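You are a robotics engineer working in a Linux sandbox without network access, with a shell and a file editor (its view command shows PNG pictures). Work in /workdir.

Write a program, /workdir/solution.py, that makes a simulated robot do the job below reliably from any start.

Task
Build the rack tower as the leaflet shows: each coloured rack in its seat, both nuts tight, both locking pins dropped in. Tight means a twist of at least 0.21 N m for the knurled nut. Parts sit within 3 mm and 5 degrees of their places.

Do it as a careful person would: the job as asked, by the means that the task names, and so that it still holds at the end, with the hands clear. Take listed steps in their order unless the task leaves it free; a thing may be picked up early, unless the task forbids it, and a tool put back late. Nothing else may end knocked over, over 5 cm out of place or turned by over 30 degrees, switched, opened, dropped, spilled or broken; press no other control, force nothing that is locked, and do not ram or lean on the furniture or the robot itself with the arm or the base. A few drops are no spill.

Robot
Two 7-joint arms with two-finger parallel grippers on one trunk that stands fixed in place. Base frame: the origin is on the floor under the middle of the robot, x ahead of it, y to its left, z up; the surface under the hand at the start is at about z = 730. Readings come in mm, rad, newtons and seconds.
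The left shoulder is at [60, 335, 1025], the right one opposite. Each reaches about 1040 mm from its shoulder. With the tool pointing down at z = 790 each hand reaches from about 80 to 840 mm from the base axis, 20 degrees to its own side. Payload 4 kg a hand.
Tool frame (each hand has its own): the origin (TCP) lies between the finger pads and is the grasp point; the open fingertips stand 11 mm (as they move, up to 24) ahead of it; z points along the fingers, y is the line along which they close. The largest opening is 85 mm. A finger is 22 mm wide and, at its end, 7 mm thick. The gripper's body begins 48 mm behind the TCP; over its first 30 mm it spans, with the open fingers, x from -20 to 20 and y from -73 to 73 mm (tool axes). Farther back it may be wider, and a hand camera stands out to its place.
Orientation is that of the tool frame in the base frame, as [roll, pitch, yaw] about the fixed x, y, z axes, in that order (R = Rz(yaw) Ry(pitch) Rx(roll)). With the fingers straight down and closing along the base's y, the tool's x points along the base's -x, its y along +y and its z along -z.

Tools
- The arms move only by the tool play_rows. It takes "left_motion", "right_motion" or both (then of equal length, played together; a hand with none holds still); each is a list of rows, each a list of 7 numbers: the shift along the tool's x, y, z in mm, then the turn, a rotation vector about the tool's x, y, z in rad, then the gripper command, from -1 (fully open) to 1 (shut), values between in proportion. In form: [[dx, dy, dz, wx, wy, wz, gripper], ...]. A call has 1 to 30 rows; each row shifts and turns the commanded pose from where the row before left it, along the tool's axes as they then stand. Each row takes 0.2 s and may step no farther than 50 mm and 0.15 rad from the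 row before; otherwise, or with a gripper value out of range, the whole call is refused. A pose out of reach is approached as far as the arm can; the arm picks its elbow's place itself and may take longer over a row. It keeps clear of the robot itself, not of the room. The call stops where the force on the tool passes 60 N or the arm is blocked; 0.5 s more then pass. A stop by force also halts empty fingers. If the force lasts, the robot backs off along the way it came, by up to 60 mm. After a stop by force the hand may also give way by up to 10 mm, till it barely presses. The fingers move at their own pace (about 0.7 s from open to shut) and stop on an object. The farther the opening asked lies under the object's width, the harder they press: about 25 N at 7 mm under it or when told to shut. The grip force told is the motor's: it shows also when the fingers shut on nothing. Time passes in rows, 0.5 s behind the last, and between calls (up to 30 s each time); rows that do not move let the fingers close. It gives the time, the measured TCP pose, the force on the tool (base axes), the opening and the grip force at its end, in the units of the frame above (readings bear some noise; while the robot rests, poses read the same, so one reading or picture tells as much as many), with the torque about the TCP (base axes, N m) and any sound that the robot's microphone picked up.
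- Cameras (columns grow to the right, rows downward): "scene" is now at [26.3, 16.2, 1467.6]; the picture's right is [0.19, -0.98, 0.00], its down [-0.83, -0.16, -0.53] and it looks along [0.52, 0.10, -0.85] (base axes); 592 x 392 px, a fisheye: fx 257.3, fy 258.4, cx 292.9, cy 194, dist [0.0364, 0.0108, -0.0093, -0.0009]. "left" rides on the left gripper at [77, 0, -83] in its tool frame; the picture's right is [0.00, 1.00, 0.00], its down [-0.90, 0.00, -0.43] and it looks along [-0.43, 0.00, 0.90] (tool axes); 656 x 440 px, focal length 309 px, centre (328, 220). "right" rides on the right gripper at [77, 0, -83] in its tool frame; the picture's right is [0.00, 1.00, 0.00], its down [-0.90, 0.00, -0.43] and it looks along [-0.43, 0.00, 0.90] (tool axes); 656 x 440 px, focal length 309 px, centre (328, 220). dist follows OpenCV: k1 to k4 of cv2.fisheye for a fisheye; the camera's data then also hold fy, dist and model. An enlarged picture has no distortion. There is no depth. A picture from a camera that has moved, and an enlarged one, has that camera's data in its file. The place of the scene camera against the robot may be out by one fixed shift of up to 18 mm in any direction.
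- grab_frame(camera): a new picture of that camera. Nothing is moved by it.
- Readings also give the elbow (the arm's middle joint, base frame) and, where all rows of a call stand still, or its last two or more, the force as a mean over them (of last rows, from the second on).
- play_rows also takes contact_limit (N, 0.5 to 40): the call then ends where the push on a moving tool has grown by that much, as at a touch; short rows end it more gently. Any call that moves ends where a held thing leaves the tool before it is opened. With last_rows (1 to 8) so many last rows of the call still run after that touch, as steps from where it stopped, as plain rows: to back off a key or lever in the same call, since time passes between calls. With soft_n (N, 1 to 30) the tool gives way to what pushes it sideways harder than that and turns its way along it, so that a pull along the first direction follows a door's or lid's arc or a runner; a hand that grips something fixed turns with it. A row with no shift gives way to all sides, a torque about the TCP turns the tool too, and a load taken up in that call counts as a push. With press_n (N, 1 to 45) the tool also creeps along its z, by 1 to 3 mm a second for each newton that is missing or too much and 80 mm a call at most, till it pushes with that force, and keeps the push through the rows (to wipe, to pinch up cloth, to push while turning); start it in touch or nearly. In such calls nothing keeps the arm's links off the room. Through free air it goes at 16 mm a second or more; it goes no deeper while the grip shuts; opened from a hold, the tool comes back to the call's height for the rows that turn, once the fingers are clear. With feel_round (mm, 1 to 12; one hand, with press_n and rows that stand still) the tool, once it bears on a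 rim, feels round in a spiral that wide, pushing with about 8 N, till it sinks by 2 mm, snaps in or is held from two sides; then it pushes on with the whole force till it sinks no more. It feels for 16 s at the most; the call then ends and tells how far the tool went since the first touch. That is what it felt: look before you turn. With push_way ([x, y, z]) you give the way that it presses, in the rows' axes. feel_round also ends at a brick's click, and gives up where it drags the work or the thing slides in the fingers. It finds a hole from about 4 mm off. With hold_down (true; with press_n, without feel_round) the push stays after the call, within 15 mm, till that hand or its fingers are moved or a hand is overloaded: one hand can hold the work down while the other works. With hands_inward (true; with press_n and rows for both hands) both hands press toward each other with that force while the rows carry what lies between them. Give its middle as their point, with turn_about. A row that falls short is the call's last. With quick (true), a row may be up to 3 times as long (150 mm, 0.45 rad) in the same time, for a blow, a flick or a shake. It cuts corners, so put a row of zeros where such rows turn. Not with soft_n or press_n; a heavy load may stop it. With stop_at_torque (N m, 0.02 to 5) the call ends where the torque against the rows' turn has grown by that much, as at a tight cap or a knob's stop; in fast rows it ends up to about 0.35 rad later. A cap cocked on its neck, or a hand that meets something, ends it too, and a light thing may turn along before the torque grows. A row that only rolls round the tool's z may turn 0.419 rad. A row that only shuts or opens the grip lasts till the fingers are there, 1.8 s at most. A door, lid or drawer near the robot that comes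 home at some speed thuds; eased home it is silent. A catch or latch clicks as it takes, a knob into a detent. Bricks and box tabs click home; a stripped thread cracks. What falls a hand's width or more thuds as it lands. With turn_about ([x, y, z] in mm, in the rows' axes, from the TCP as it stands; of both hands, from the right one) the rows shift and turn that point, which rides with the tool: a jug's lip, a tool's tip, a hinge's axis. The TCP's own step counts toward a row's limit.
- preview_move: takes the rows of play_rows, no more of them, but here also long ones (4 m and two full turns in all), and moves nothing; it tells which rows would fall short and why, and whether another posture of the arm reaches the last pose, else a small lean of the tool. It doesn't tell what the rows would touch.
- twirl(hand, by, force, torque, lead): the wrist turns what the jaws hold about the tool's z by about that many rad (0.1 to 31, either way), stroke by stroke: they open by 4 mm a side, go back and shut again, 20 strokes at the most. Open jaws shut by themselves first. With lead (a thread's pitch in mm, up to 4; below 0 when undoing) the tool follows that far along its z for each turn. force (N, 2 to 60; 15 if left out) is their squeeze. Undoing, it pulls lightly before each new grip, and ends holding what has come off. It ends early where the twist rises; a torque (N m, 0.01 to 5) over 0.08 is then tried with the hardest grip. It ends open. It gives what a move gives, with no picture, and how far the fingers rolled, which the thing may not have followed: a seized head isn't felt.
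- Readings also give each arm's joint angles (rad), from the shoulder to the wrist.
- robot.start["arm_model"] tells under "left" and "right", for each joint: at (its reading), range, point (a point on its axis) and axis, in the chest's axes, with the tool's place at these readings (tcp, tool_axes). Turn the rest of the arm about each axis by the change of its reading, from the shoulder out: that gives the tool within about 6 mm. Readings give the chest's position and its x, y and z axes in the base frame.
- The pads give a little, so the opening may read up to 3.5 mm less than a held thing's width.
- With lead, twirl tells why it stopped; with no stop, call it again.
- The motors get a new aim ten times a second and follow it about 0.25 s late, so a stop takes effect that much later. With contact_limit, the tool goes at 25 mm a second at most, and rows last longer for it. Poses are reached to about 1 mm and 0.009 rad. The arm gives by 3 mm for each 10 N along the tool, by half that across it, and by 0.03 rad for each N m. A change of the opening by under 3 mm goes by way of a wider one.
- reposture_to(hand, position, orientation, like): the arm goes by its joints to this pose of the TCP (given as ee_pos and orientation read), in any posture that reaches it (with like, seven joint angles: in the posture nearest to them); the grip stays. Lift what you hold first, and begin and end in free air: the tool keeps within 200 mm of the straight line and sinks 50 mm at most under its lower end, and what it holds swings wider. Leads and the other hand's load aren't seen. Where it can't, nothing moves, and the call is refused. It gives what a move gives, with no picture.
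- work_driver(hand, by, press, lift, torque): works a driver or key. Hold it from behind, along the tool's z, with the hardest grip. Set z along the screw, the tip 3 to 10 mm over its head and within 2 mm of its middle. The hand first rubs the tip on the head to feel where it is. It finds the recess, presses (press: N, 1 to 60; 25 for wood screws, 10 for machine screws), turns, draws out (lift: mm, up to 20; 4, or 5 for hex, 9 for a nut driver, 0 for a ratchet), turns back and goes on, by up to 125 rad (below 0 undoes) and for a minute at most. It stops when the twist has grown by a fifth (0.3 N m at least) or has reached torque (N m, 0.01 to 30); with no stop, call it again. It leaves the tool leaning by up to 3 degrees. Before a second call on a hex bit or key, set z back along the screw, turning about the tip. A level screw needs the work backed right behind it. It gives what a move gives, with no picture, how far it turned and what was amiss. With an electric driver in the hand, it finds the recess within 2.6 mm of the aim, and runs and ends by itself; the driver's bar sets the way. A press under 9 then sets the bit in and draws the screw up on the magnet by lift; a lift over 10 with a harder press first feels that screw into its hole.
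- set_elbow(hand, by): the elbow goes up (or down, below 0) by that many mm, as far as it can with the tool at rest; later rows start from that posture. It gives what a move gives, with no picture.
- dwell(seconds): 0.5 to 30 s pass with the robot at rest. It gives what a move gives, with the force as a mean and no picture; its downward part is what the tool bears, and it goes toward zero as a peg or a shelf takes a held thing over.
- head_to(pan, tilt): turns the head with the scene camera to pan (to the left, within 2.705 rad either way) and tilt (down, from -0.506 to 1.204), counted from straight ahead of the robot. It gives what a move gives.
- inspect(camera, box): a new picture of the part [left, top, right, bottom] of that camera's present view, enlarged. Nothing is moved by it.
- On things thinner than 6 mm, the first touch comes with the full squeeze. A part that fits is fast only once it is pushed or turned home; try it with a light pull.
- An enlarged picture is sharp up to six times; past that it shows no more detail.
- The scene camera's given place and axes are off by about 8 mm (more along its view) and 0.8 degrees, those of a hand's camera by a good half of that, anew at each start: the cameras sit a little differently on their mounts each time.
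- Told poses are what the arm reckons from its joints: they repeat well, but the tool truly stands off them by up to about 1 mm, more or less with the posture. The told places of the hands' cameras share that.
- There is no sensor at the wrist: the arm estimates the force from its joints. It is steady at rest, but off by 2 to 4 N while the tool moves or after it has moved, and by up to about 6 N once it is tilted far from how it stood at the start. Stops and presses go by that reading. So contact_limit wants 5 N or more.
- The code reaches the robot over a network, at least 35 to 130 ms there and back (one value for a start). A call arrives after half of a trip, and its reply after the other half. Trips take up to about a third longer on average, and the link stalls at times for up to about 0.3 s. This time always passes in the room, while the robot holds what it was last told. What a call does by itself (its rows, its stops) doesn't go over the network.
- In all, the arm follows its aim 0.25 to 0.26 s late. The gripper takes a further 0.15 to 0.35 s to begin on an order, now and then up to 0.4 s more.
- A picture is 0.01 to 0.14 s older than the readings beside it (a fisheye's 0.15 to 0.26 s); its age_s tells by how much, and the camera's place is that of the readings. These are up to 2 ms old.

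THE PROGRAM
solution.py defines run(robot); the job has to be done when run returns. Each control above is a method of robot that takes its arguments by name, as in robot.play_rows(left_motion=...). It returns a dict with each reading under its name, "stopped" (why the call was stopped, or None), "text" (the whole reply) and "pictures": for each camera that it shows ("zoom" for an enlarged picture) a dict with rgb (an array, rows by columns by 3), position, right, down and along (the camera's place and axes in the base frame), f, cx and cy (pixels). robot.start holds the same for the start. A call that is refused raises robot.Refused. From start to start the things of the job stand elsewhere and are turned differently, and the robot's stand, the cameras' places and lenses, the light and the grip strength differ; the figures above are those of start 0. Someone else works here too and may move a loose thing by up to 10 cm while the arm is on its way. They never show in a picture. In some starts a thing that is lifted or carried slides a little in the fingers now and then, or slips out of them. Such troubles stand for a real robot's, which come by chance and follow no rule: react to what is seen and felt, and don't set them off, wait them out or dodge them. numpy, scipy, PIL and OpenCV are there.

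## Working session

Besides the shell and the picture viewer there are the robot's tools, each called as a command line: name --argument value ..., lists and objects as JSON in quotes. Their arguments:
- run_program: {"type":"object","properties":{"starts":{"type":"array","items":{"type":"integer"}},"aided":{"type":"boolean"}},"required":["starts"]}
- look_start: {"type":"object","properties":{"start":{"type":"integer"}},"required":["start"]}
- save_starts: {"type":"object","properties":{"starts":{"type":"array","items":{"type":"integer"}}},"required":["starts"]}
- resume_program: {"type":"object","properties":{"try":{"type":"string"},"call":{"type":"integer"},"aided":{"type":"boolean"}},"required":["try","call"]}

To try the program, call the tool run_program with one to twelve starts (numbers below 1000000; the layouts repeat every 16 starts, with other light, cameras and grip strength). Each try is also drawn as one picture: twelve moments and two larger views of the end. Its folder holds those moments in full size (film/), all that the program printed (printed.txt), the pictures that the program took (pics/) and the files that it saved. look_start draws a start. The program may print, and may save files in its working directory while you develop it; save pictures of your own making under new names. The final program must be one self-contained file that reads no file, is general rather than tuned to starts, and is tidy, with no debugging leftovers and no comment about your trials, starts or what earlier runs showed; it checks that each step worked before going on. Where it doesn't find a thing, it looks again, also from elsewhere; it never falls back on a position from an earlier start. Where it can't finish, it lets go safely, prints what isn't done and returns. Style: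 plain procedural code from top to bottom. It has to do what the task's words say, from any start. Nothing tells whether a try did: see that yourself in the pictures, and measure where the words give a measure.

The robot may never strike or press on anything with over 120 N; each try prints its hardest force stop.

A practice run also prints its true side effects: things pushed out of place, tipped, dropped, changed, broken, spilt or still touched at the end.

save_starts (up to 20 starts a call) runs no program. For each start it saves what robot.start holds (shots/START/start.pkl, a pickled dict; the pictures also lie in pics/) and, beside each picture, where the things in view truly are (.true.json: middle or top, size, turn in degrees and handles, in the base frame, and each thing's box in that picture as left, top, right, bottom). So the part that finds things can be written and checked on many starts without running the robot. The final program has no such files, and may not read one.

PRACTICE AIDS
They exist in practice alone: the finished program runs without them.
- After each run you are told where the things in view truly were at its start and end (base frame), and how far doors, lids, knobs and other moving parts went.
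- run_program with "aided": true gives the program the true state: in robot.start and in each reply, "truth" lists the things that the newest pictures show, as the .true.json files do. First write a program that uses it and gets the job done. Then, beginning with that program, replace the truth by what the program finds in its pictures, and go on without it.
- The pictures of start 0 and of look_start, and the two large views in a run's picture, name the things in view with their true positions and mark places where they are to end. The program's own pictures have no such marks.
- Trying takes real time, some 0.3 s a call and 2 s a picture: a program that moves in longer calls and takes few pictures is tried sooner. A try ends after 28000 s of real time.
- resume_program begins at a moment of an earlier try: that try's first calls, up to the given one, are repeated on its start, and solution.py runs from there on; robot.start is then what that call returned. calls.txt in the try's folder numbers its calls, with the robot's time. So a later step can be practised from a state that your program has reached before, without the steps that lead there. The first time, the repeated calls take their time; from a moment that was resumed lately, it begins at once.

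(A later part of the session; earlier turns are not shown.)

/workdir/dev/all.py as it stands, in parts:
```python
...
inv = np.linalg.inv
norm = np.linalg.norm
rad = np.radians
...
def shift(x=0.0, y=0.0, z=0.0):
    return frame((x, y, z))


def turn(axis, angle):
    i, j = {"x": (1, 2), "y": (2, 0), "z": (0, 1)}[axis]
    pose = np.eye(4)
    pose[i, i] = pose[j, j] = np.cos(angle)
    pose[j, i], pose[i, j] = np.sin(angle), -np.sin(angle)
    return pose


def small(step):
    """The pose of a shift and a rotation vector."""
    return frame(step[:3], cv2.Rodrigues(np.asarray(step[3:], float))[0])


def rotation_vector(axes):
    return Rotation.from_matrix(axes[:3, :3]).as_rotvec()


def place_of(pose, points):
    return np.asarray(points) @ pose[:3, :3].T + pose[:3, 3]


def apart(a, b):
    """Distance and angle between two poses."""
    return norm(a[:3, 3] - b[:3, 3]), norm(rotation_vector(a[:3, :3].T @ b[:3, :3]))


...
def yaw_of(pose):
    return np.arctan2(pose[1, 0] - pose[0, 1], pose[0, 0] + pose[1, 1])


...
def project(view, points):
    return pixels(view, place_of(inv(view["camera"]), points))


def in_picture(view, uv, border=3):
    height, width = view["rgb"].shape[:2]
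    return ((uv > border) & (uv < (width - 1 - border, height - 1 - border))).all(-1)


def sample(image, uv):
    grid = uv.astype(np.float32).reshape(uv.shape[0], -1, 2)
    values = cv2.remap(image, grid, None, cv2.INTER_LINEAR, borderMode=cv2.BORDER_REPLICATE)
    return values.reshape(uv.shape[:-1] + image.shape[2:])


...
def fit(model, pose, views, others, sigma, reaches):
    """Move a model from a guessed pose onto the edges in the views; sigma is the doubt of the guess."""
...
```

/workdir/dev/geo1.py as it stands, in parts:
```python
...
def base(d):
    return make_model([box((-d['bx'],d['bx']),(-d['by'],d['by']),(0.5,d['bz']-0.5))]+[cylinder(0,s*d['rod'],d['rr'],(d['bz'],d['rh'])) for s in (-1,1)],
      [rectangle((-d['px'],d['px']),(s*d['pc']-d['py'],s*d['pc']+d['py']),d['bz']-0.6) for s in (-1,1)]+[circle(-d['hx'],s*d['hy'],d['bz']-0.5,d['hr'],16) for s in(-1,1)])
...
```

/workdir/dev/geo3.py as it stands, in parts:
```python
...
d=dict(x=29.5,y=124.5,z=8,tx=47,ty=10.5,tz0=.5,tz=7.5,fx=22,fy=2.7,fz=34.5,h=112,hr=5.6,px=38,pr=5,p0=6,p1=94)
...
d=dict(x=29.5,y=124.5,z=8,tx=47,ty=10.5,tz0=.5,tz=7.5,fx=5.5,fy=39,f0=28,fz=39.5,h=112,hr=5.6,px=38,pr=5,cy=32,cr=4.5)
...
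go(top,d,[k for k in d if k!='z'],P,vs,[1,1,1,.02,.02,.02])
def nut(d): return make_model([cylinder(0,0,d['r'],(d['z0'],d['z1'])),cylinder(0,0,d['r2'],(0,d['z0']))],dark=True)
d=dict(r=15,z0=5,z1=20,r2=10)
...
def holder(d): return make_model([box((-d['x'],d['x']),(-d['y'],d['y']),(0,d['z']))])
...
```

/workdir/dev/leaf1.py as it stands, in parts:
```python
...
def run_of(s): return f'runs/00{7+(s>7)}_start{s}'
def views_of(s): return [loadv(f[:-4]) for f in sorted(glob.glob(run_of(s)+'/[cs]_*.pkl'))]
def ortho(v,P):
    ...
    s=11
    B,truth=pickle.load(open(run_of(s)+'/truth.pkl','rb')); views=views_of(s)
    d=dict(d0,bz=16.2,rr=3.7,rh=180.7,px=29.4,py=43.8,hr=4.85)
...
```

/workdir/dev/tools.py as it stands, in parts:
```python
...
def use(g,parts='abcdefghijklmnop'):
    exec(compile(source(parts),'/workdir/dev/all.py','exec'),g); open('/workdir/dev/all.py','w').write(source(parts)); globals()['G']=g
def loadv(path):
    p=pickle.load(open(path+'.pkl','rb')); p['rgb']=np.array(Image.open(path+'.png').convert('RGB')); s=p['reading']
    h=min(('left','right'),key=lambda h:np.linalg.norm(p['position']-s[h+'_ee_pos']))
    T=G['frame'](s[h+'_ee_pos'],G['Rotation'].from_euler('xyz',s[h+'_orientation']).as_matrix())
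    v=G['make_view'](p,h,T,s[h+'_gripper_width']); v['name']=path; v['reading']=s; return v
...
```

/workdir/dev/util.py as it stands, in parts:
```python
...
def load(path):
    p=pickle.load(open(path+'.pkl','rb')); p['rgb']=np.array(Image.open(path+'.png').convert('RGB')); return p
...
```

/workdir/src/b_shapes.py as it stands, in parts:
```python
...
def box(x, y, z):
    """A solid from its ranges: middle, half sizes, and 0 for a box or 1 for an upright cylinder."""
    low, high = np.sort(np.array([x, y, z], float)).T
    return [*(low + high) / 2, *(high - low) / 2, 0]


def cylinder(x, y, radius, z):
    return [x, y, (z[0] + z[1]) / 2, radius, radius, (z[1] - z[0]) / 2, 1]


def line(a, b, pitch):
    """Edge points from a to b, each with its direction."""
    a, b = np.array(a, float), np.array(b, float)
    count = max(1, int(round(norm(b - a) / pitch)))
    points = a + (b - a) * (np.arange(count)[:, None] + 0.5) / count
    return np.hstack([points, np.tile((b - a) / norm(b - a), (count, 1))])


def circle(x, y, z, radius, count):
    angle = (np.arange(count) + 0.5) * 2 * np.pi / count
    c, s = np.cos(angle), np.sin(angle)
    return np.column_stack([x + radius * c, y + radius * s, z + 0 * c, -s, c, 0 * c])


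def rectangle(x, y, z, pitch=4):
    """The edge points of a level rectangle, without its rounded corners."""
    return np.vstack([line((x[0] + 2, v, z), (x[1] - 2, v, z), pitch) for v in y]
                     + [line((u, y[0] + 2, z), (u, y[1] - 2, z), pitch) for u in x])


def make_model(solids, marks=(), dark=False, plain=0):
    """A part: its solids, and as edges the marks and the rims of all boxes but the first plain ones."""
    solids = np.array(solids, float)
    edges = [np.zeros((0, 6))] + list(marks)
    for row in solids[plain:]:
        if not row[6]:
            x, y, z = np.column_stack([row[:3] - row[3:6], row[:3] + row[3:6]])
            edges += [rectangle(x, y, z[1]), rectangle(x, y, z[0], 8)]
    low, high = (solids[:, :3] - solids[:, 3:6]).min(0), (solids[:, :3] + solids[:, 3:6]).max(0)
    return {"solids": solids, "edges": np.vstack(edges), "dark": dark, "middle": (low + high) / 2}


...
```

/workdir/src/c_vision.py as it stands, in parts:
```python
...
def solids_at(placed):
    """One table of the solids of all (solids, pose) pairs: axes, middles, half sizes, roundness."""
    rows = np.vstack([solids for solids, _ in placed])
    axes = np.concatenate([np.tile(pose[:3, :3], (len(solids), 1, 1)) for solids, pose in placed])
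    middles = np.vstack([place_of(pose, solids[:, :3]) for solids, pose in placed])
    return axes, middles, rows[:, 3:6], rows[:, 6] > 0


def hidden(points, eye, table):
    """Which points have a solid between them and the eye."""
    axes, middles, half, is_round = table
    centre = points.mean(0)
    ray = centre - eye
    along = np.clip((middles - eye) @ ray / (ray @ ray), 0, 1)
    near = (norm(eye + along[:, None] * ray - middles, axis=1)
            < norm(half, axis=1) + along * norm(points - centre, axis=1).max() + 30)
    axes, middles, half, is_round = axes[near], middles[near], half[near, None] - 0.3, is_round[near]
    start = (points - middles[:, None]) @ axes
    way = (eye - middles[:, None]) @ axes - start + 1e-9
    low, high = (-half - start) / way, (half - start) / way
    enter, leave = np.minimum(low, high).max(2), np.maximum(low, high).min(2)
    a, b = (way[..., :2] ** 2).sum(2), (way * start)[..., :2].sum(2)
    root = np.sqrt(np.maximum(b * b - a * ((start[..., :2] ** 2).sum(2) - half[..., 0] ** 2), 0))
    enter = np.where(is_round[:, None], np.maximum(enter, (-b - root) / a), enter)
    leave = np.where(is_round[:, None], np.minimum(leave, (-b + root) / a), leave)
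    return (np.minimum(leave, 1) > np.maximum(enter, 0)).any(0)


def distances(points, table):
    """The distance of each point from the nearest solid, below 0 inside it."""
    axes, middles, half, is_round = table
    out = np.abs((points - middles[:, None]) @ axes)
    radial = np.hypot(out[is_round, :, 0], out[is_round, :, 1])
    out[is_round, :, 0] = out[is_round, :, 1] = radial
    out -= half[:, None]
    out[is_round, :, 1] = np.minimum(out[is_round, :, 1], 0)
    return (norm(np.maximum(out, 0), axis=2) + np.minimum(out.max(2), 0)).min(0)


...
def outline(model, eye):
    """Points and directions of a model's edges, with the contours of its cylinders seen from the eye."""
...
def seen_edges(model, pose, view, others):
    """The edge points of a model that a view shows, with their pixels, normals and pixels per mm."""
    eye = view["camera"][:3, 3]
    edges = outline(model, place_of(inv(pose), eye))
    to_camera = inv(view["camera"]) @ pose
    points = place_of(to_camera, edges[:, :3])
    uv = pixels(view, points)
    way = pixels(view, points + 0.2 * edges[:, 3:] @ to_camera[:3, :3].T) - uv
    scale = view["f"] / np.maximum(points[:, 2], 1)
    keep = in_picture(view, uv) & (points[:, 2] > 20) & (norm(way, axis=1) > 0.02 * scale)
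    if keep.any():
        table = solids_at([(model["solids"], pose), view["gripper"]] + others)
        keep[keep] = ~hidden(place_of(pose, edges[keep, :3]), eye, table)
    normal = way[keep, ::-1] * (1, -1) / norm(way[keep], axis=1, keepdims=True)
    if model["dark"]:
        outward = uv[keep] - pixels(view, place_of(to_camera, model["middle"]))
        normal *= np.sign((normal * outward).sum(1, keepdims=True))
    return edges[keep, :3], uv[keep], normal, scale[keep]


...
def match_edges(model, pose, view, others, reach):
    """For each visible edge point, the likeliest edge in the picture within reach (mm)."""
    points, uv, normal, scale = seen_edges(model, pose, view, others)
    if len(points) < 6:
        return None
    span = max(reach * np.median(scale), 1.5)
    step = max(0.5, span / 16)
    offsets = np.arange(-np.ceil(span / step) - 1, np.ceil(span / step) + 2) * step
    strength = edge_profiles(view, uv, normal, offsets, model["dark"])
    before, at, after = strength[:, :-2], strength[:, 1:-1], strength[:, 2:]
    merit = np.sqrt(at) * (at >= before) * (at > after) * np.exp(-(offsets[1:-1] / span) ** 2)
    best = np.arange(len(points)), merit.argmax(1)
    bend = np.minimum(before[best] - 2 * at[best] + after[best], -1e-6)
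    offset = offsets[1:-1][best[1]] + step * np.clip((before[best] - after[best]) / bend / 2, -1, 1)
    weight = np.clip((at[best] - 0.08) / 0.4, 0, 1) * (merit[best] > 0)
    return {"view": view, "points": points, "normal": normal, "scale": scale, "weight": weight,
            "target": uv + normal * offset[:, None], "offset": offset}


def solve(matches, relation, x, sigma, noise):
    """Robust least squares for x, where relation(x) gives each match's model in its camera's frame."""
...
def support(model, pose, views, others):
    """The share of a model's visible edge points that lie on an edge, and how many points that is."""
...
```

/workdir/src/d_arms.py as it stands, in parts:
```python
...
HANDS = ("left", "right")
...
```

View /workdir/view/a.png

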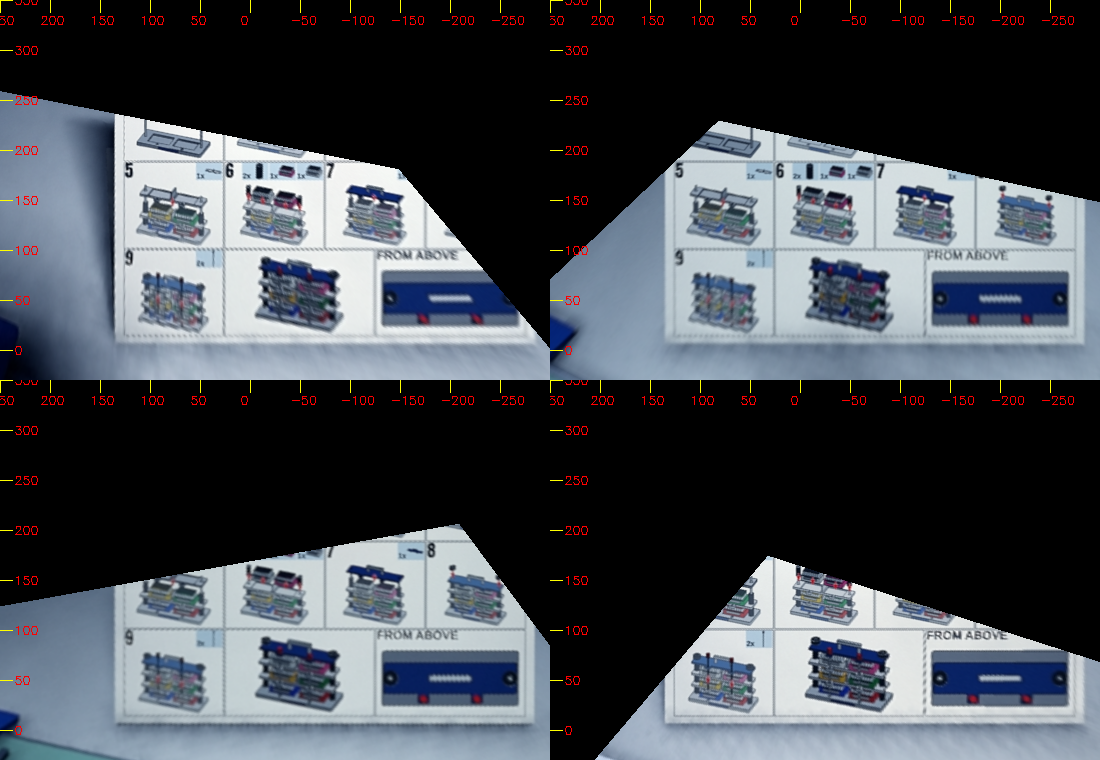

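```bash
cd /workdir && python3 - <<'E'
import re
s=open('src/b_shapes.py').read()
s=s.replace('''def make_model(solids, marks=(), dark=False, plain=0):
    """A part: its solids, and as edges the marks and the rims of all boxes but the first plain ones."""''','''def make_model(solids, marks=(), paint=None, plain=0):
    """A part: its solids, and as edges the marks and the rims of all boxes but the first plain ones."""''')
s=s.replace('''    return {"solids": solids, "edges": np.vstack(edges), "dark": dark, "middle": (low + high) / 2}
''','''    return {"solids": solids, "edges": np.vstack(edges), "paint": paint, "middle": (low + high) / 2,
            "skin": surface(solids, 5)}
''')
s=s.replace('''def make_model(''','''def surface(solids, pitch):
    """Points spread over the faces of solids."""
    points = []
    for row in solids:
        steps = [np.linspace(-1, 1, int(np.ceil(2 * half / pitch)) + 1) for half in row[3:6]]
        unit = np.stack(np.meshgrid(*steps), -1).reshape(-1, 3)
        unit = unit[np.abs(unit).max(1) == 1]
        if row[6]:
            unit[:, :2] *= (np.abs(unit[:, :2]).max(1) / (norm(unit[:, :2], axis=1) + 1e-9))[:, None]
        points.append(row[:3] + unit * row[3:6])
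    return np.vstack(points)


def make_model(''')
s+='''

# ------------------------------------------------------------------ the kit

BOTH = (1, -1)
TABLE_Z, MAT, RESTS = 730, 8, 16
ROD_Y, ROD_TOP, SEAT_Y, PIN_X = 112, 180.7, 50, -38
BASE_TOP, PLATE, SPACER, POCKET = 16, 8, 42, 3
PLATE_SOLIDS = ([box((-29.7, 29.7), (-124.8, 124.8), (0.5, 7.5))]
                + [box((-47.5, -29.7), (s * 39.2, s * 60.8), (0.5, 7.5)) for s in BOTH])
MODELS = {
    "base": make_model(
        [box((-52, 52), (-128, 128), (0.5, 15.7))] + [cylinder(0, s * ROD_Y, 3.6, (16, ROD_TOP)) for s in BOTH],
        [rectangle((-29.4, 29.4), (s * 6.2, s * 93.8), 15.6) for s in BOTH]
        + [circle(PIN_X, s * SEAT_Y, 15.7, 4.85, 16) for s in BOTH]),
    "shelf": make_model(
        PLATE_SOLIDS + [box((-21.5, 21.5), (-2.5, 2.5), (8, 35))],
        [circle(0, s * ROD_Y, 8, 5.5, 16) for s in BOTH] + [circle(PIN_X, s * SEAT_Y, 8, 4.9, 16) for s in BOTH]
        + [line((-26, s * y, 8), (26, s * y, 8), 4) for s in BOTH for y in (6.3, 93.6)]),
    "top plate": make_model(
        PLATE_SOLIDS + [box((-4.5, 4.5), (-39.5, 39.5), (29, 39.5))] + [cylinder(0, s * 33, 4.5, (8, 29)) for s in BOTH],
        [circle(0, s * ROD_Y, 8, 4.8, 16) for s in BOTH] + [circle(PIN_X, s * SEAT_Y, 8, 4.1, 16) for s in BOTH]),
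    "rack": make_model(
        [box((-22, 22), (-35.5, 35.5), (24, 43.5)), box((-26.3, 26.3), (-40.8, 40.8), (0.5, 23.5))],
        [circle(9 * i - 18, 9 * j - 31.5, 44, 4.1, 8) for i in range(5) for j in range(8)], "busy", plain=1),
    "spacer": make_model([cylinder(0, 0, 9.9, (0, SPACER))], paint="dark"),
    "nut": make_model([cylinder(0, 0, 14.7, (5.5, 17.7)), cylinder(0, 0, 10, (0, 5.5))], paint="dark"),
    "pin": make_model([cylinder(0, 0, 7.6, (160, 178)), cylinder(0, 0, 2.5, (0, 160))], paint="red"),
    "leaflet": make_model(
        [box((0, 3), (-210, 210), (6, 303))],
        [line((0, -210, z), (0, 210, z), 12) for z in (6, 14, 101, 189)]
        + [line((0, y, low), (0, y, high), 6) for y, low, high in
           ((210, 6, 290), (-210, 6, 290), (100, 14, 276), (0, 101, 276), (-100, 101, 276), (-50, 14, 101))], plain=1)}

# The mat that the base is fixed on, in the base's frame, with its pegs, plate rests and pin holder.
MAT_X, MAT_Y = (-212, 122), (-425, 425)
BOARD = np.array([box(MAT_X, MAT_Y, (-MAT, 0)), box((4, 105), (-419, -391), (0, 43))]
                 + [cylinder(-105, y, 3, (0, 11)) for y in range(-125, 126, 50)]
                 + [box((x - 23, x + 23), (y - 4, y + 4), (0, 8)) for x in (-130, -25, 80) for y in (212, 368)])
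'''
open('src/b_shapes.py','w').write(s)
s=open('src/c_vision.py').read()
a=s.index('def hidden('); b=s.index('def distances(')
s=s[:a]+'''def crossings(points, ends, table):
    """Where the ways from the points to the ends enter and leave each solid, as shares of the way."""
    axes, middles, half, is_round = table
    half = half[:, None]
    start = (points - middles[:, None]) @ axes
    way = (ends - middles[:, None]) @ axes - start + 1e-9
    low, high = (-half - start) / way, (half - start) / way
    enter, leave = np.minimum(low, high).max(2), np.maximum(low, high).min(2)
    a, b = (way[..., :2] ** 2).sum(2), (way * start)[..., :2].sum(2)
    root = np.sqrt(np.maximum(b * b - a * ((start[..., :2] ** 2).sum(2) - half[..., 0] ** 2), 0))
    return (np.where(is_round[:, None], np.maximum(enter, (-b - root) / a), enter),
            np.where(is_round[:, None], np.minimum(leave, (-b + root) / a), leave))


def hidden(points, eye, table):
    """Which points have a solid between them and the eye."""
    axes, middles, half, is_round = table
    centre = points.mean(0)
    ray = centre - eye
    along = np.clip((middles - eye) @ ray / (ray @ ray), 0, 1)
    near = (norm(eye + along[:, None] * ray - middles, axis=1)
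            < norm(half, axis=1) + along * norm(points - centre, axis=1).max() + 30)
    enter, leave = crossings(points, eye, (axes[near], middles[near], half[near] - 0.3, is_round[near]))
    return (np.minimum(leave, 1) > np.maximum(enter, 0)).any(0)


'''+s[b:]
s=s.replace('if model["dark"]:','if model["paint"] == "dark":').replace('offsets, model["dark"])','offsets, model["paint"] == "dark")')
open('src/c_vision.py','w').write(s)
E
sed -i 's/dark=True/paint="dark"/' dev/geo3.py
cat > src/e_find.py <<'E'
# ------------------------------------------------------------------ finding things

AREA, CELL = np.array([[200, -620], [1040, 740]]), 2.0
PAINTS = ("dark", "busy", "red")
UPRIGHT = np.eye(4)

# How each kind of thing may lie: its pose on a surface, those surfaces above the table, the heights
# at which its outline is sought, and the turns to try.
LIES = {
    "base": [(UPRIGHT, (MAT,), (16,), range(-45, 46, 3))],
    "leaflet": [(turn("y", rad(30)), (0,), (8, 48, 88), range(-30, 31, 2))],
    "shelf": [(UPRIGHT, (0, MAT, RESTS), (8,), range(0, 360, 3))],
    "top plate": [(UPRIGHT, (0, MAT, RESTS), (8,), range(0, 360, 3))],
    "rack": [(UPRIGHT, (0, MAT), (24, 40), range(0, 180, 10))],
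    "spacer": [(UPRIGHT, (0, MAT), (16, 40), (0,)),
               (shift(-21, 0, 10) @ turn("y", np.pi / 2), (0, MAT), (8,), range(0, 180, 15))],
    "nut": [(UPRIGHT, (0, MAT), (16,), (0,))],
    "pin": [(UPRIGHT, (12,), (174,), (0,))]}


def open_part(view):
    """The part of a picture that the gripper doesn't cover."""
    if "open" not in view:
        height, width = view["rgb"].shape[:2]
        u, v = np.meshgrid(np.arange(2, width, 4), np.arange(2, height, 4))
        rays = np.dstack([(np.dstack([u, v]) - view["centre"]) / view["f"], np.ones(u.shape)]).reshape(-1, 3)
        covered = hidden(place_of(view["camera"], 300 * rays), view["camera"][:3, 3], solids_at([view["gripper"]]))
        free = cv2.erode(1 - covered.reshape(u.shape).astype(np.float32), np.ones((5, 5)), borderValue=0)
        view["open"] = cv2.resize(free, (width, height))
    return view["open"]


def plan_maps(views, z, area):
    """A level plane as the views show it: the direction of its edges (two maps), and each of the PAINTS."""
    size = tuple(int(n) for n in (area[1] - area[0]) / CELL)
    total, seen = np.zeros(size[::-1] + (5,), np.float32), np.zeros(size[::-1], np.float32)
    plane = np.array([[CELL, 0, area[0, 0]], [0, CELL, area[0, 1]], [0, 0, z], [0, 0, 1]])
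    for view in views:
        lens = np.array([[view["f"], 0, view["centre"][0]], [0, view["f"], view["centre"][1]], [0, 0, 1]])
        warp = lens @ inv(view["camera"])[:3] @ plane
        weight, tone = (cv2.warpPerspective(image, warp, size, flags=cv2.INTER_LINEAR | cv2.WARP_INVERSE_MAP)
                        for image in (open_part(view), view["tone"]))
        x, y = np.arange(size[0]), np.arange(size[1])[:, None]
        depth = warp[2, 0] * x + warp[2, 1] * y + warp[2, 2]
        weight *= (depth > 60) * np.minimum(1, (view["camera"][2, 3] - z) / np.maximum(depth, 1))
        left, top, width, height = cv2.boundingRect((weight > 0).astype(np.uint8))
        if min(width, height) < 5:
            continue
        window = np.s_[top:top + height, left:left + width]
        tone, weight = tone[window], weight[window]
        gx, gy = cv2.Sobel(tone, cv2.CV_32F, 1, 0, scale=1 / 8), cv2.Sobel(tone, cv2.CV_32F, 0, 1, scale=1 / 8)
        xx, yy, xy = (np.einsum("ijk,ijk->ij", a, b) for a, b in ((gx, gx), (gy, gy), (gx, gy)))
        red, green, blue = cv2.split(tone)
        light = np.maximum(np.maximum(red, green), blue)
        around = cv2.morphologyEx(cv2.blur(light, (3, 3)), cv2.MORPH_CLOSE, np.ones((19, 19)))
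        energy = xx + yy + 0.3
        maps = cv2.merge([(xx - yy) / energy, 2 * xy / energy, np.clip(2.2 * (1 - light / (around + 1)), 0, 1),
                          (xx + yy) / energy, np.clip(2.5 * (red - np.maximum(green, blue)) / (red + 1), 0, 1)])
        total[window] += maps * weight[..., None]
        seen[window] += weight
    return cv2.GaussianBlur(total / (seen[..., None] + 0.3), (0, 0), 0.8)


def stencil(model, pose, height):
    """What a model at the origin would show in the plan maps of a height."""
    edges = outline(model, place_of(inv(pose), (0, 0, 5000)))
    points, ways = place_of(pose, edges[:, :3]), edges[:, 3:] @ pose[:3, :3].T
    reach = int(norm(points[:, :2], axis=1).max() / CELL) + 5
    maps = np.zeros((2 * reach + 1, 2 * reach + 1, 5), np.float32)
    keep = (np.abs(points[:, 2] - height) < 7) & (np.abs(ways[:, 2]) < 0.9)
    if model["paint"] == "busy":
        keep &= points[:, 2] < 30
    double = 2 * np.arctan2(ways[keep, 1], ways[keep, 0])
    columns, rows = (np.rint(points[keep, :2] / CELL).astype(int) + reach).T
    np.add.at(maps[..., :2], (rows, columns), -np.column_stack([np.cos(double), np.sin(double)]) / max(keep.sum(), 1))
    if model["paint"]:
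        x, y = np.meshgrid(*[np.arange(-reach, reach + 1) * CELL] * 2)
        gap = distances(np.column_stack([x.ravel(), y.ravel(), np.full(x.size, height)]),
                        solids_at([(model["solids"], pose)])).reshape(x.shape)
        inside, ring = gap < 0, (gap > 2) & (gap < 8)
        maps[..., 2 + PAINTS.index(model["paint"])] = inside / inside.sum() - ring / ring.sum()
    return maps


def candidates(kind, views, area, table_z, maps, count):
    """The likeliest poses of a kind of thing in an area; maps keeps the plan maps for the next kind."""
    model, found = MODELS[kind], []
    for lie, surfaces, heights, yaws in LIES[kind]:
        for z in table_z + np.array(surfaces):
            for height in heights:
                if z + height not in maps:
                    maps[z + height] = cv2.split(plan_maps(views, z + height, area))
        best, chosen = {}, {}
        for yaw in yaws:
            stencils = [cv2.split(stencil(model, turn("z", rad(yaw)) @ lie, height)) for height in heights]
            for z in table_z + np.array(surfaces):
                score = sum(cv2.filter2D(plan, -1, kernel, borderType=cv2.BORDER_CONSTANT)
                            for height, kernels in zip(heights, stencils)
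                            for plan, kernel in zip(maps[z + height], kernels) if kernel.any()) / len(heights)
                chosen[z] = np.where(score > best.get(z, -1), yaw, chosen.get(z, 0))
                best[z] = np.maximum(score, best.get(z, -1))
        level = np.argmax(list(best.values()), 0)
        score = np.max(list(best.values()), 0)
        for row, column in np.argwhere((score == cv2.dilate(score, np.ones((9, 9)))) & (score > 0.1)):
            z = list(best)[level[row, column]]
            pose = shift(*(area[0] + CELL * np.array([column, row])), z) @ turn("z", rad(chosen[z][row, column]))
            found.append((score[row, column], pose @ lie))
    return sorted(found, key=lambda entry: -entry[0])[:count]


def calibrate(views, base, mounts):
    """Fit the base and the true seats of both cameras on their grippers to all views of the base."""
    model = MODELS["base"]
    sigma = np.r_[15, 15, 3, 1e-4, 1e-4, 0.05, [5, 5, 7, 0.012, 0.012, 0.012] * 2,
                  [0.4, 0.4, 0.4, 0.001, 0.001, 0.001] * len(views)]
    x = np.zeros(len(sigma))

    def cameras(x):
        seats = {hand: small(x[6 + 6 * i:12 + 6 * i]) for i, hand in enumerate(HANDS)}
        return seats, [view["told"] @ seats[view["hand"]] @ small(own) for view, own in zip(views, x[18:].reshape(-1, 6))]

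    for reach in (14, 11, 8, 6, 4, 3, 2, 1.5, 1.2):
        for view, camera in zip(views, cameras(x)[1]):
            view["camera"] = camera
        matches = [match_edges(model, base @ small(x[:6]), view, [], reach) for view in views]
        used = [i for i, match in enumerate(matches) if match]
        x = solve([matches[i] for i in used], lambda x: inv(np.array(cameras(x)[1])[used]) @ base @ small(x[:6]),
                  x, sigma, reach / 4)
    seats, fitted = cameras(x)
    for view, camera in zip(views, fitted):
        view["camera"] = camera
    mounts.update(seats)
    return base @ small(x[:6])


E
cat > dev/data.py <<'E'
import sys,time; sys.path.insert(0,'/workdir/dev')
from tools import *
def run_of(s): return f'/workdir/runs/00{7+(s>7)}_start{s}'
def views_of(s): return [loadv(f[:-4]) for f in sorted(glob.glob(run_of(s)+'/[cs]_*.pkl'))]
def truth_of(s):
    B,truth=pickle.load(open(run_of(s)+'/truth.pkl','rb')); out=[]
    for t in truth:
        if not any(o['name']==t['name'] and np.linalg.norm(np.subtract(o['centre'],t['centre']))<6 for o in out): out.append(t)
    return B,out
def calibrated(s):
    views=views_of(s); d=pickle.load(open(f'/workdir/dev/cal/{s}.pkl','rb'))
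    for v,c in zip(views,d['cams']): v['camera']=c
    return views,d['base'],d['mounts']
E
mkdir -p dev/cal; cat > dev/t_base.py <<'E'
from data import *
use(globals(),'abcde')
for s in map(int,sys.argv[1:]):
    views=views_of(s); B,truth=truth_of(s); t=time.time()
    c=candidates('base',[v for v in views if '/s_' in v['name']],AREA,730,{},3); t1=time.time()
    m={}; base=calibrate(views,c[0][1],m)
    print(s,[(round(float(a),2),*(p[:2,3]-B[:2]).astype(int).tolist()) for a,p in c],base[:3,3]-[B[0],B[1],738],round(np.degrees(yaw_of(base)),2),round(support(MODELS['base'],base,views,[])[0],2),[m[h][:3,3].round(1) for h in m],round(t1-t,1),round(time.time()-t1,1))
    pickle.dump(dict(cams=[v['camera'] for v in views],base=base,mounts=m),open(f'dev/cal/{s}.pkl','wb'))
E
cd /workdir && (OMP_NUM_THREADS=1 python3 dev/t_base.py 0 1 2 3 4 5 6 7 > /tmp/a.txt 2>&1 & OMP_NUM_THREADS=1 python3 dev/t_base.py 8 9 10 11 12 13 14 15 > /tmp/b.txt 2>&1; wait; cat /tmp/a.txt /tmp/b.txt)
```

```text
0 [(0.39, 4, 2), (0.28, -128, 290), (0.27, -24, 290)] [-0.187  0.864  0.259] 0.05 0.91 [array([-0.1,  0.8, -3.8]), array([0.4, 3.9, 6.5])] 1.4 1.4
1 [(0.37, 2, -2), (0.31, -20, 290), (0.25, 64, 292)] [ 0.222  0.128 -0.121] 0.02 0.9 [array([-1.3,  1.5,  5.8]), array([ 3.2, -2.6, 13.9])] 1.2 1.3
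2 [(0.37, 4, 0), (0.3, -130, 292), (0.28, -22, 350)] [-0.007  0.129 -0.08 ] 0.01 0.9 [array([-1.2,  0.3, 11.2]), array([3.1, 5.4, 4.6])] 1.3 1.3
3 [(0.4, 0, 4), (0.34, 0, -10), (0.25, 0, 38)] [ 1.094  0.568 -2.078] 0.01 0.84 [array([ 4.2,  4.2, -4.7]), array([-15.7,   1.4, -14.1])] 1.3 1.4
4 [(0.47, 0, 2), (0.28, -22, 294), (0.26, 0, 36)] [ 0.488  0.824 -0.562] 0.08 0.9 [array([ 0.2,  1.1, -5.3]), array([ 2.4,  2.8, -1.9])] 1.3 1.4
5 [(0.27, -2, -2), (0.24, -38, 288), (0.23, 60, 276)] [ 0.277  0.229 -0.658] 0.04 0.9 [array([  1.6,  -3.9, -10.7]), array([ 1.1, -0.4, -4.8])] 1.4 1.5
6 [(0.35, 4, -2), (0.32, -22, 290), (0.3, 82, 290)] [0.055 0.43  0.279] 0.06 0.9 [array([ 3. ,  2.6, -0.9]), array([ -4.6,   2.3, -12.5])] 1.3 1.4
7 [(0.34, 4, -2), (0.31, -124, 292), (0.29, -18, 292)] [ 0.098  0.758 -0.953] 0.05 0.9 [array([-1.5,  1.5,  2.4]), array([-3.9,  3.3,  0. ])] 1.3 1.4
8 [(0.33, -6, -2), (0.22, -40, 350), (0.22, -4, -28)] [-0.514  0.32  -0.923] 0.01 0.9 [array([-4. , -1.3, -5.3]), array([ 2.1, -0.3,  6.7])] 1.4 1.4
9 [(0.38, -6, 4), (0.32, -136, 296), (0.3, -30, 294)] [-0.091 -0.504 -1.296] -0.05 0.81 [array([ 3.7, -5.7,  0.8]), array([ -5.6,  -1.4, -11.2])] 1.3 1.3
10 [(0.35, -2, 2), (0.3, -20, 296), (0.23, -2, -132)] [ 0.033 -0.05  -0.847] 0.03 0.88 [array([ 2.2,  2.9, -2. ]), array([ 2.9, -1.1,  5. ])] 1.2 1.4
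11 [(0.44, -2, 8), (0.35, -132, 300), (0.35, -28, 298)] [-0.495  0.35  -0.861] 0.04 0.89 [array([5. , 4.8, 2.9]), array([ 1.7,  1. , -3.4])] 1.2 1.4
12 [(0.45, 2, 8), (0.3, -126, 290), (0.29, -20, 290)] [ 0.64   0.28  -0.035] 0.01 0.81 [array([-8.3,  3. ,  6.4]), array([ 4.4, -1.6,  1.1])] 1.3 1.4
13 [(0.44, -2, 0), (0.37, -26, 294), (0.32, -130, 294)] [ 0.502 -0.15  -0.491] -0.02 0.9 [array([ 1.3, -2.2, -1. ]), array([-3.2, -4.4,  1.4])] 1.3 1.4
14 [(0.52, -6, 6), (0.38, -30, 298), (0.34, 74, 298)] [-0.067 -0.368 -1.374] -0.04 0.89 [array([ 4.8, -4.7,  3.1]), array([ 0.9, -1.4,  1. ])] 1.3 1.3
15 [(0.24, -30, 292), (0.22, -12, 6), (0.21, -12, -10)] [-36.552 290.135  -1.202] -0.45 0.25 [array([ 1.4,  4.4, -5.2]), array([ 6.6,  0.2, -9.7])] 1.3 0.9
```

```bash
cd /workdir && python3 - <<'E'
s=open('src/e_find.py').read()
a=s.index('def calibrate(')
s=s[:a]+'''def around(pose, reach):
    return pose[:2, 3] + np.array([[-reach], [reach]])


def base_in(view, guess):
    """The base as one view shows it by its told camera, which may be well out, and its support."""
    model, alone = MODELS["base"], [dict(view, camera=view["told"])]
    fits = [fit(model, pose, alone, [], (8, 8, 12, 0.015, 0.015, 0.03), (6, 4, 3, 2, 1.5))
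            for _, pose in candidates("base", alone, around(guess, 170), TABLE_Z, {}, 3)
            if apart(pose, guess)[0] < 45]
    return max([(support(model, pose, alone, [])[0], pose) for pose in fits], key=lambda f: f[0], default=(0, guess))


def showing(views, point, count):
    """The nearest views that have a point in their open part."""
    def shows(view):
        uv = project(view, np.array([point]))
        return in_picture(view, uv)[0] and sample(open_part(view), uv)[0] > 0.5
    return sorted(filter(shows, views), key=lambda view: norm(view["camera"][:3, 3] - point))[:count]


def find_base(views):
    for _, guess in candidates("base", views, AREA, TABLE_Z, {}, 6):
        for view in showing(views, guess[:3, 3], 4):
            share, pose = base_in(view, guess)
            if share > 0.6:
                return shift(*pose[:2, 3], TABLE_Z + MAT) @ turn("z", yaw_of(pose))
    return None


def calibrate(views, base):
    """Fit the base and the true seats of both cameras on their grippers to all views of the base."""
    model = MODELS["base"]
    singles = [(view, *base_in(view, base)) for view in showing(views, base[:3, 3], 20)]
    views = [view for view, share, _ in singles if share > 0.5]
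    if min(sum(view["hand"] == hand for view in views) for hand in HANDS) < 3:
        return None
    matches = [match_edges(model, pose, dict(view, camera=view["told"]), [], 1.5)
               for view, share, pose in singles if share > 0.5]
    sigma = np.r_[15, 15, 1, 1e-4, 1e-4, 0.05, [5, 5, 8, 0.01, 0.01, 0.01] * 2,
                  [0.4, 0.4, 0.4, 0.001, 0.001, 0.001] * len(views)]

    def mounts(x):
        return {hand: small(x[6 + 6 * i:12 + 6 * i]) for i, hand in enumerate(HANDS)}

    def cameras(x):
        seats = mounts(x)
        return [view["told"] @ seats[view["hand"]] @ small(own) for view, own in zip(views, x[18:].reshape(-1, 6))]

    x = np.zeros(len(sigma))
    for noise in (20, 5, 1.5, 0.5, 0.4, 0.3):
        if noise < 0.5:
            matches = [match_edges(model, base @ small(x[:6]), dict(view, camera=camera), [], 4 * noise)
                       for view, camera in zip(views, cameras(x))]
        x = solve(matches, lambda x: inv(cameras(x)) @ base @ small(x[:6]), x, sigma, noise)
    return base @ small(x[:6]), mounts(x)


'''
s=s.replace('"base": [(UPRIGHT, (MAT,), (16,), range(-45, 46, 3))]','"base": [(UPRIGHT, (MAT - 12, MAT, MAT + 12), (16,), range(-45, 46, 3))]')
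open('src/e_find.py','w').write(s)
E
cat > dev/t_base.py <<'E'
from data import *
use(globals(),'abcde')
for s in map(int,sys.argv[1:]):
    views=views_of(s); B,truth=truth_of(s); t=time.time()
    b=find_base([v for v in views if '/s_' in v['name']]); t1=time.time()
    base,m=calibrate(views,b); t2=time.time()
    for v in views: v['camera']=v['told']@m[v['hand']]
    print(s,(b[:2,3]-B[:2]).round(),base[:3,3]-[B[0],B[1],738],round(np.degrees(yaw_of(base)),2),round(support(MODELS['base'],base,views,[])[0],2),[m[h][:3,3].round(1) for h in m],[rotation_vector(m[h]).round(3) for h in m],round(t1-t,1),round(t2-t1,1))
    pickle.dump(dict(cams=[v['camera'] for v in views],base=base,mounts=m),open(f'dev/cal/{s}.pkl','wb'))
E
cat > dev/par.sh <<'E'
#!/bin/bash
# par.sh script args... : splits args in two halves
cd /workdir; s=$1; shift; a=("$@"); n=$(( (${#a[@]}+1)/2 ))
export OMP_NUM_THREADS=1 OPENBLAS_NUM_THREADS=1
python3 $s "${a[@]:0:$n}" > /tmp/a.txt 2>&1 &
python3 $s "${a[@]:$n}" > /tmp/b.txt 2>&1; wait; cat /tmp/a.txt /tmp/b.txt
E
chmod +x dev/par.sh; dev/par.sh dev/t_base.py $(seq 0 15) | sed 's/array//g'
```

```text
0 [ 2. -4.] [-0.184  0.811  0.202] 0.07 0.85 [([ 0.1,  0.9, -3.7]), ([0.5, 3.9, 6.4])] [([-0.003, -0.006,  0.009]), ([-0.007,  0.003,  0.002])] 3.4 7.3
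1 [ 2. -1.] [ 0.199  0.061 -0.216] -0.12 0.84 [([-1. ,  1.4,  5.9]), ([ 3.2, -2.3, 14. ])] [([-0.003, -0.001,  0.002]), ([0.001, 0.   , 0.006])] 3.4 7.0
2 [-1.  1.] [-0.05   0.164 -0.083] 0.02 0.9 [([-1.1,  0.3, 11.3]), ([3. , 5.4, 4.6])] [([0.   , 0.004, 0.002]), ([-0.006,  0.007,  0.005])] 3.3 7.0
3 [2. 1.] [ 1.068  0.324 -1.61 ] -0.07 0.87 [([ 4.2,  4.1, -5.2]), ([ -4.9,  -0. , -15.2])] [([ 0.009, -0.007, -0.005]), ([-0.009, -0.002, -0.002])] 3.4 7.2
4 [3. 1.] [ 0.498  0.8   -0.442] 0.05 0.88 [([ 0.3,  1.3, -5.4]), ([ 2.4,  2.8, -2. ])] [([-0.   , -0.001,  0.007]), ([ 0.008, -0.   ,  0.002])] 3.5 7.1
5 [-7. -1.] [ 0.224  0.193 -0.419] 0.02 0.86 [([  1.6,  -3.8, -10.9]), ([ 1.1,  0.3, -5.1])] [([ 0.009, -0.006, -0.   ]), ([ 0.001, -0.005, -0.002])] 3.4 7.6
6 [ 2. -1.] [0.058 0.488 0.261] 0.06 0.87 [([ 2.9,  2.9, -0.9]), ([ -5. ,   2.3, -12.4])] [([-0.001, -0.009,  0.002]), ([0.002, 0.006, 0.005])] 3.4 7.1
7 [7. 1.] [ 0.086  0.722 -0.693] 0.09 0.89 [([-1.4,  1.6,  2.2]), ([-3.9,  3.7, -0.3])] [([-0.011,  0.005,  0.008]), ([ 0.01 , -0.   ,  0.001])] 3.2 7.4
8 [-5. -6.] [-0.458  0.241 -0.677] 0.04 0.86 [([-3.8, -1.2, -5.4]), ([ 2.3, -0. ,  6.4])] [([ 0.006, -0.004, -0.008]), ([ 0.001,  0.   , -0.001])] 3.4 7.1
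9 [-5.  5.] [-0.165 -0.459 -1.049] -0.04 0.85 [([ 3.7, -5.6,  0.6]), ([  2.5,   1.4, -11.9])] [([-0.003,  0.003, -0.003]), ([ 0.007, -0.002, -0.001])] 3.6 7.6
10 [-3.  1.] [ 0.046 -0.167 -0.583] -0.02 0.88 [([ 2.1,  3. , -2.2]), ([ 2.9, -1. ,  4.8])] [([-0.008,  0.006,  0.006]), ([ 0.004, -0.004,  0.002])] 3.3 7.1
11 [0. 6.] [-0.511  0.377 -0.68 ] 0.04 0.89 [([5.1, 4.9, 2.6]), ([ 1.7,  1.1, -3.6])] [([ 0.014,  0.008, -0.003]), ([0.001, 0.011, 0.005])] 3.4 7.2
12 [1. 8.] [0.864 0.28  0.112] 0.05 0.68 [([2. , 3.7, 7.5]), ([ 3.9, -1.3,  1.1])] [([ 0.003, -0.005, -0.001]), ([-0.004,  0.007,  0.   ])] 3.4 7.0
13 [-1. -1.] [ 0.517 -0.182 -0.342] -0.02 0.9 [([ 1.2, -2.2, -1.1]), ([-3.3, -4.3,  1.2])] [([-0.004,  0.007, -0.002]), ([-0.006,  0.003,  0.005])] 3.3 6.9
14 [-6.  6.] [-0.115 -0.379 -0.897] -0.03 0.84 [([ 4.8, -4.6,  2.7]), ([ 0.8, -1.3,  0.6])] [([ 0.001,  0.005, -0.001]), ([0.003, 0.002, 0.009])] 3.5 7.8
15 [-4.  1.] [ 0.329  0.552 -0.156] 0.06 0.83 [([  3.4,  -1.9, -11.1]), ([ -4.3,  -3.6, -13.7])] [([ 0.008, -0.006, -0.005]), ([ 0.012, -0.004,  0.002])] 3.5 6.9
```

```bash
cd /workdir && cat > dev/t_cand.py <<'E'
from data import *
use(globals(),'abcde')
NAME={'shelf':'tower shelf','top plate':'tower top plate','rack':'half rack','spacer':'tower spacer','pin':'locking pin'}
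for s in map(int,sys.argv[1:]):
    views,base,m=calibrated(s); B,truth=truth_of(s); maps={}; out=f'{s}'
    for kind,n in (('leaflet',2),('shelf',5),('top plate',5),('rack',9),('spacer',11),('nut',5),('pin',4)):
        t=time.time(); c=candidates(kind,views,AREA,730,maps,n); T=[np.array(t['centre']) for t in truth if NAME.get(kind,'?') in t['name']]
        out+=f' | {kind[:3]} '
        for a,p in c:
            mid=place_of(p,MODELS[kind]['middle']); d=min([norm((mid-x)[:2]) for x in T],default=99)
            out+=f'{a*100:.0f}'+('*' if d<6 else '+' if d<14 else '')+' '
        if kind=='leaflet': out+=str((c[0][1][:2,3]-B[:2]).round())+f'{np.degrees(yaw_of(c[0][1])):.0f}'
        if s==0: out+=f'({time.time()-t:.1f}s)'
    print(out)
E
dev/par.sh dev/t_cand.py $(seq 0 15)
```

```text
/workdir/dev/all.py:532: RuntimeWarning: invalid value encountered in divide
  maps[..., 2 + PAINTS.index(model["paint"])] = inside / inside.sum() - ring / ring.sum()
0 | lea 39 30 [190. -22.]-2(3.7s) | she 56* 55* 38 31 29 (8.3s) | top 53 52 37* 34 33 (8.0s) | rac (2.1s) | spa 98 89* 85 83 79 79 79 78 77 74* 71* (0.8s) | nut 107 96 81 80 75 (0.1s) | pin 92 58 53 51 (0.2s)
1 | lea 36 29 [192. -40.]12 | she 54* 44 41 34* 27  | top 54* 50 33 30 29  | rac  | spa 95+ 90+ 83 82 80 78 77* 75* 72* 72 71  | nut 111 110 87 75 73  | pin 93* 58 56 48 
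2 | lea 40 31 [202.  50.]0 | she 55* 41* 39 29 27  | top 52 36 32 32 30+  | rac  | spa 99 97* 94* 81 79+ 78 77 74 74 72* 72  | nut 119 101 83 73 71  | pin 98* 59 51 50 
3 | lea 42 33 [196. -18.]-2 | she 56* 54* 42 31 29  | top 53 50 34 33 30  | rac  | spa 120* 86* 86 76 74* 73 73* 72* 71 71 70  | nut 108 103 82 79 74  | pin 106* 58 57 51 
4 | lea 37 27 [182. -34.]-8 | she 52* 43* 41 38 28  | top 48 45* 39 34 31  | rac  | spa 121* 88 88 87 83 79 75 74 73* 73* 72  | nut 112 107 84 83 81  | pin 94* 59 50 41 
5 | lea 44 30 [206.  -6.]6 | she 56* 56* 44 39 29  | top 54* 53 52 34 32  | rac  | spa 79 78 74* 73 73* 73 72* 71* 67* 67 67+  | nut 117 100 90 89 86  | pin 82* 75* 57+ 57 
6 | lea 38 28 [184.  70.]2 | she 54* 53* 44 39 30  | top 55* 50 48 34 32  | rac  | spa 125* 121* 98 94 78 76* 75* 74 72* 71 70*  | nut 128 102 80 74 72  | pin 108 43 42 42 
7 | lea 43 29 [202. -12.]6 | she 56* 55* 39 36 28  | top 53 51 43* 32 30  | rac  | spa 120* 97* 84 82 82 80* 74* 74* 74 74 74  | nut 115 106 82 78 76  | pin 77 62* 55 52 
/workdir/dev/all.py:532: RuntimeWarning: invalid value encountered in divide
  maps[..., 2 + PAINTS.index(model["paint"])] = inside / inside.sum() - ring / ring.sum()
8 | lea 40 28 [206.  -6.]-4 | she 42* 40* 39 29 27  | top 39 36* 36 31 27  | rac  | spa 82* 79 77 73 73* 73* 72 71* 71+ 69 68  | nut 105 100 79 77 69  | pin 107 50 48 45 
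9 | lea 44 31 [204.  30.]-12 | she 55* 50* 36 29 28  | top 52 47 36* 29 29  | rac  | spa 93* 79* 79 78 78 78* 76 75 75* 74* 74+  | nut 114 107 81 80 71  | pin 108* 106* 52 51 
10 | lea 42 29 [182. -96.]4 | she 59* 57* 39 34 29  | top 57 52 41* 31 31  | rac  | spa 129* 97 89 85* 81 77* 75* 75 73 72* 72  | nut 109 102 77 70 66  | pin 107* 95* 50 47 
11 | lea 41 29 [204. -74.]14 | she 56* 53* 34 27 26  | top 52 49 32+ 29 28  | rac  | spa 123* 101* 80* 78* 77* 76* 74* 72 71 71 68  | nut 112 98 87 83 76  | pin 108* 82 55 51 
12 | lea 38 27 [190. -12.]-10 | she 53* 52* 37 35 28  | top 49 48 43* 30 29  | rac  | spa 98* 96 94 88 79 78* 77 74 72* 72 72  | nut 109 106 74 71 62  | pin 104 52 49 46 
13 | lea 39 29 [204.  48.]-4 | she 57* 56* 43 40 28  | top 54 53* 52 33 33  | rac  | spa 109* 80 79* 75 74 74* 73* 72* 70 70 70  | nut 105 95 89 71 70  | pin 113 56+ 50 45 
14 | lea 42 28 [176.  92.]0 | she 51* 43* 40 39 29  | top 49* 47 40 34 32  | rac  | spa 108* 78 76 75* 74 72 71* 71 70 70 70+  | nut 112 103 83 81 78  | pin 106* 60 57 57 
15 | lea 37 28 [ 176. -122.]4 | she 57* 54* 42 38 31  | top 54 52* 50 35 34  | rac  | spa 106* 98 86* 83+ 78 78 76 74 73* 73* 72*  | nut 109 87 78 78 68  | pin 49 48 48 44 
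```

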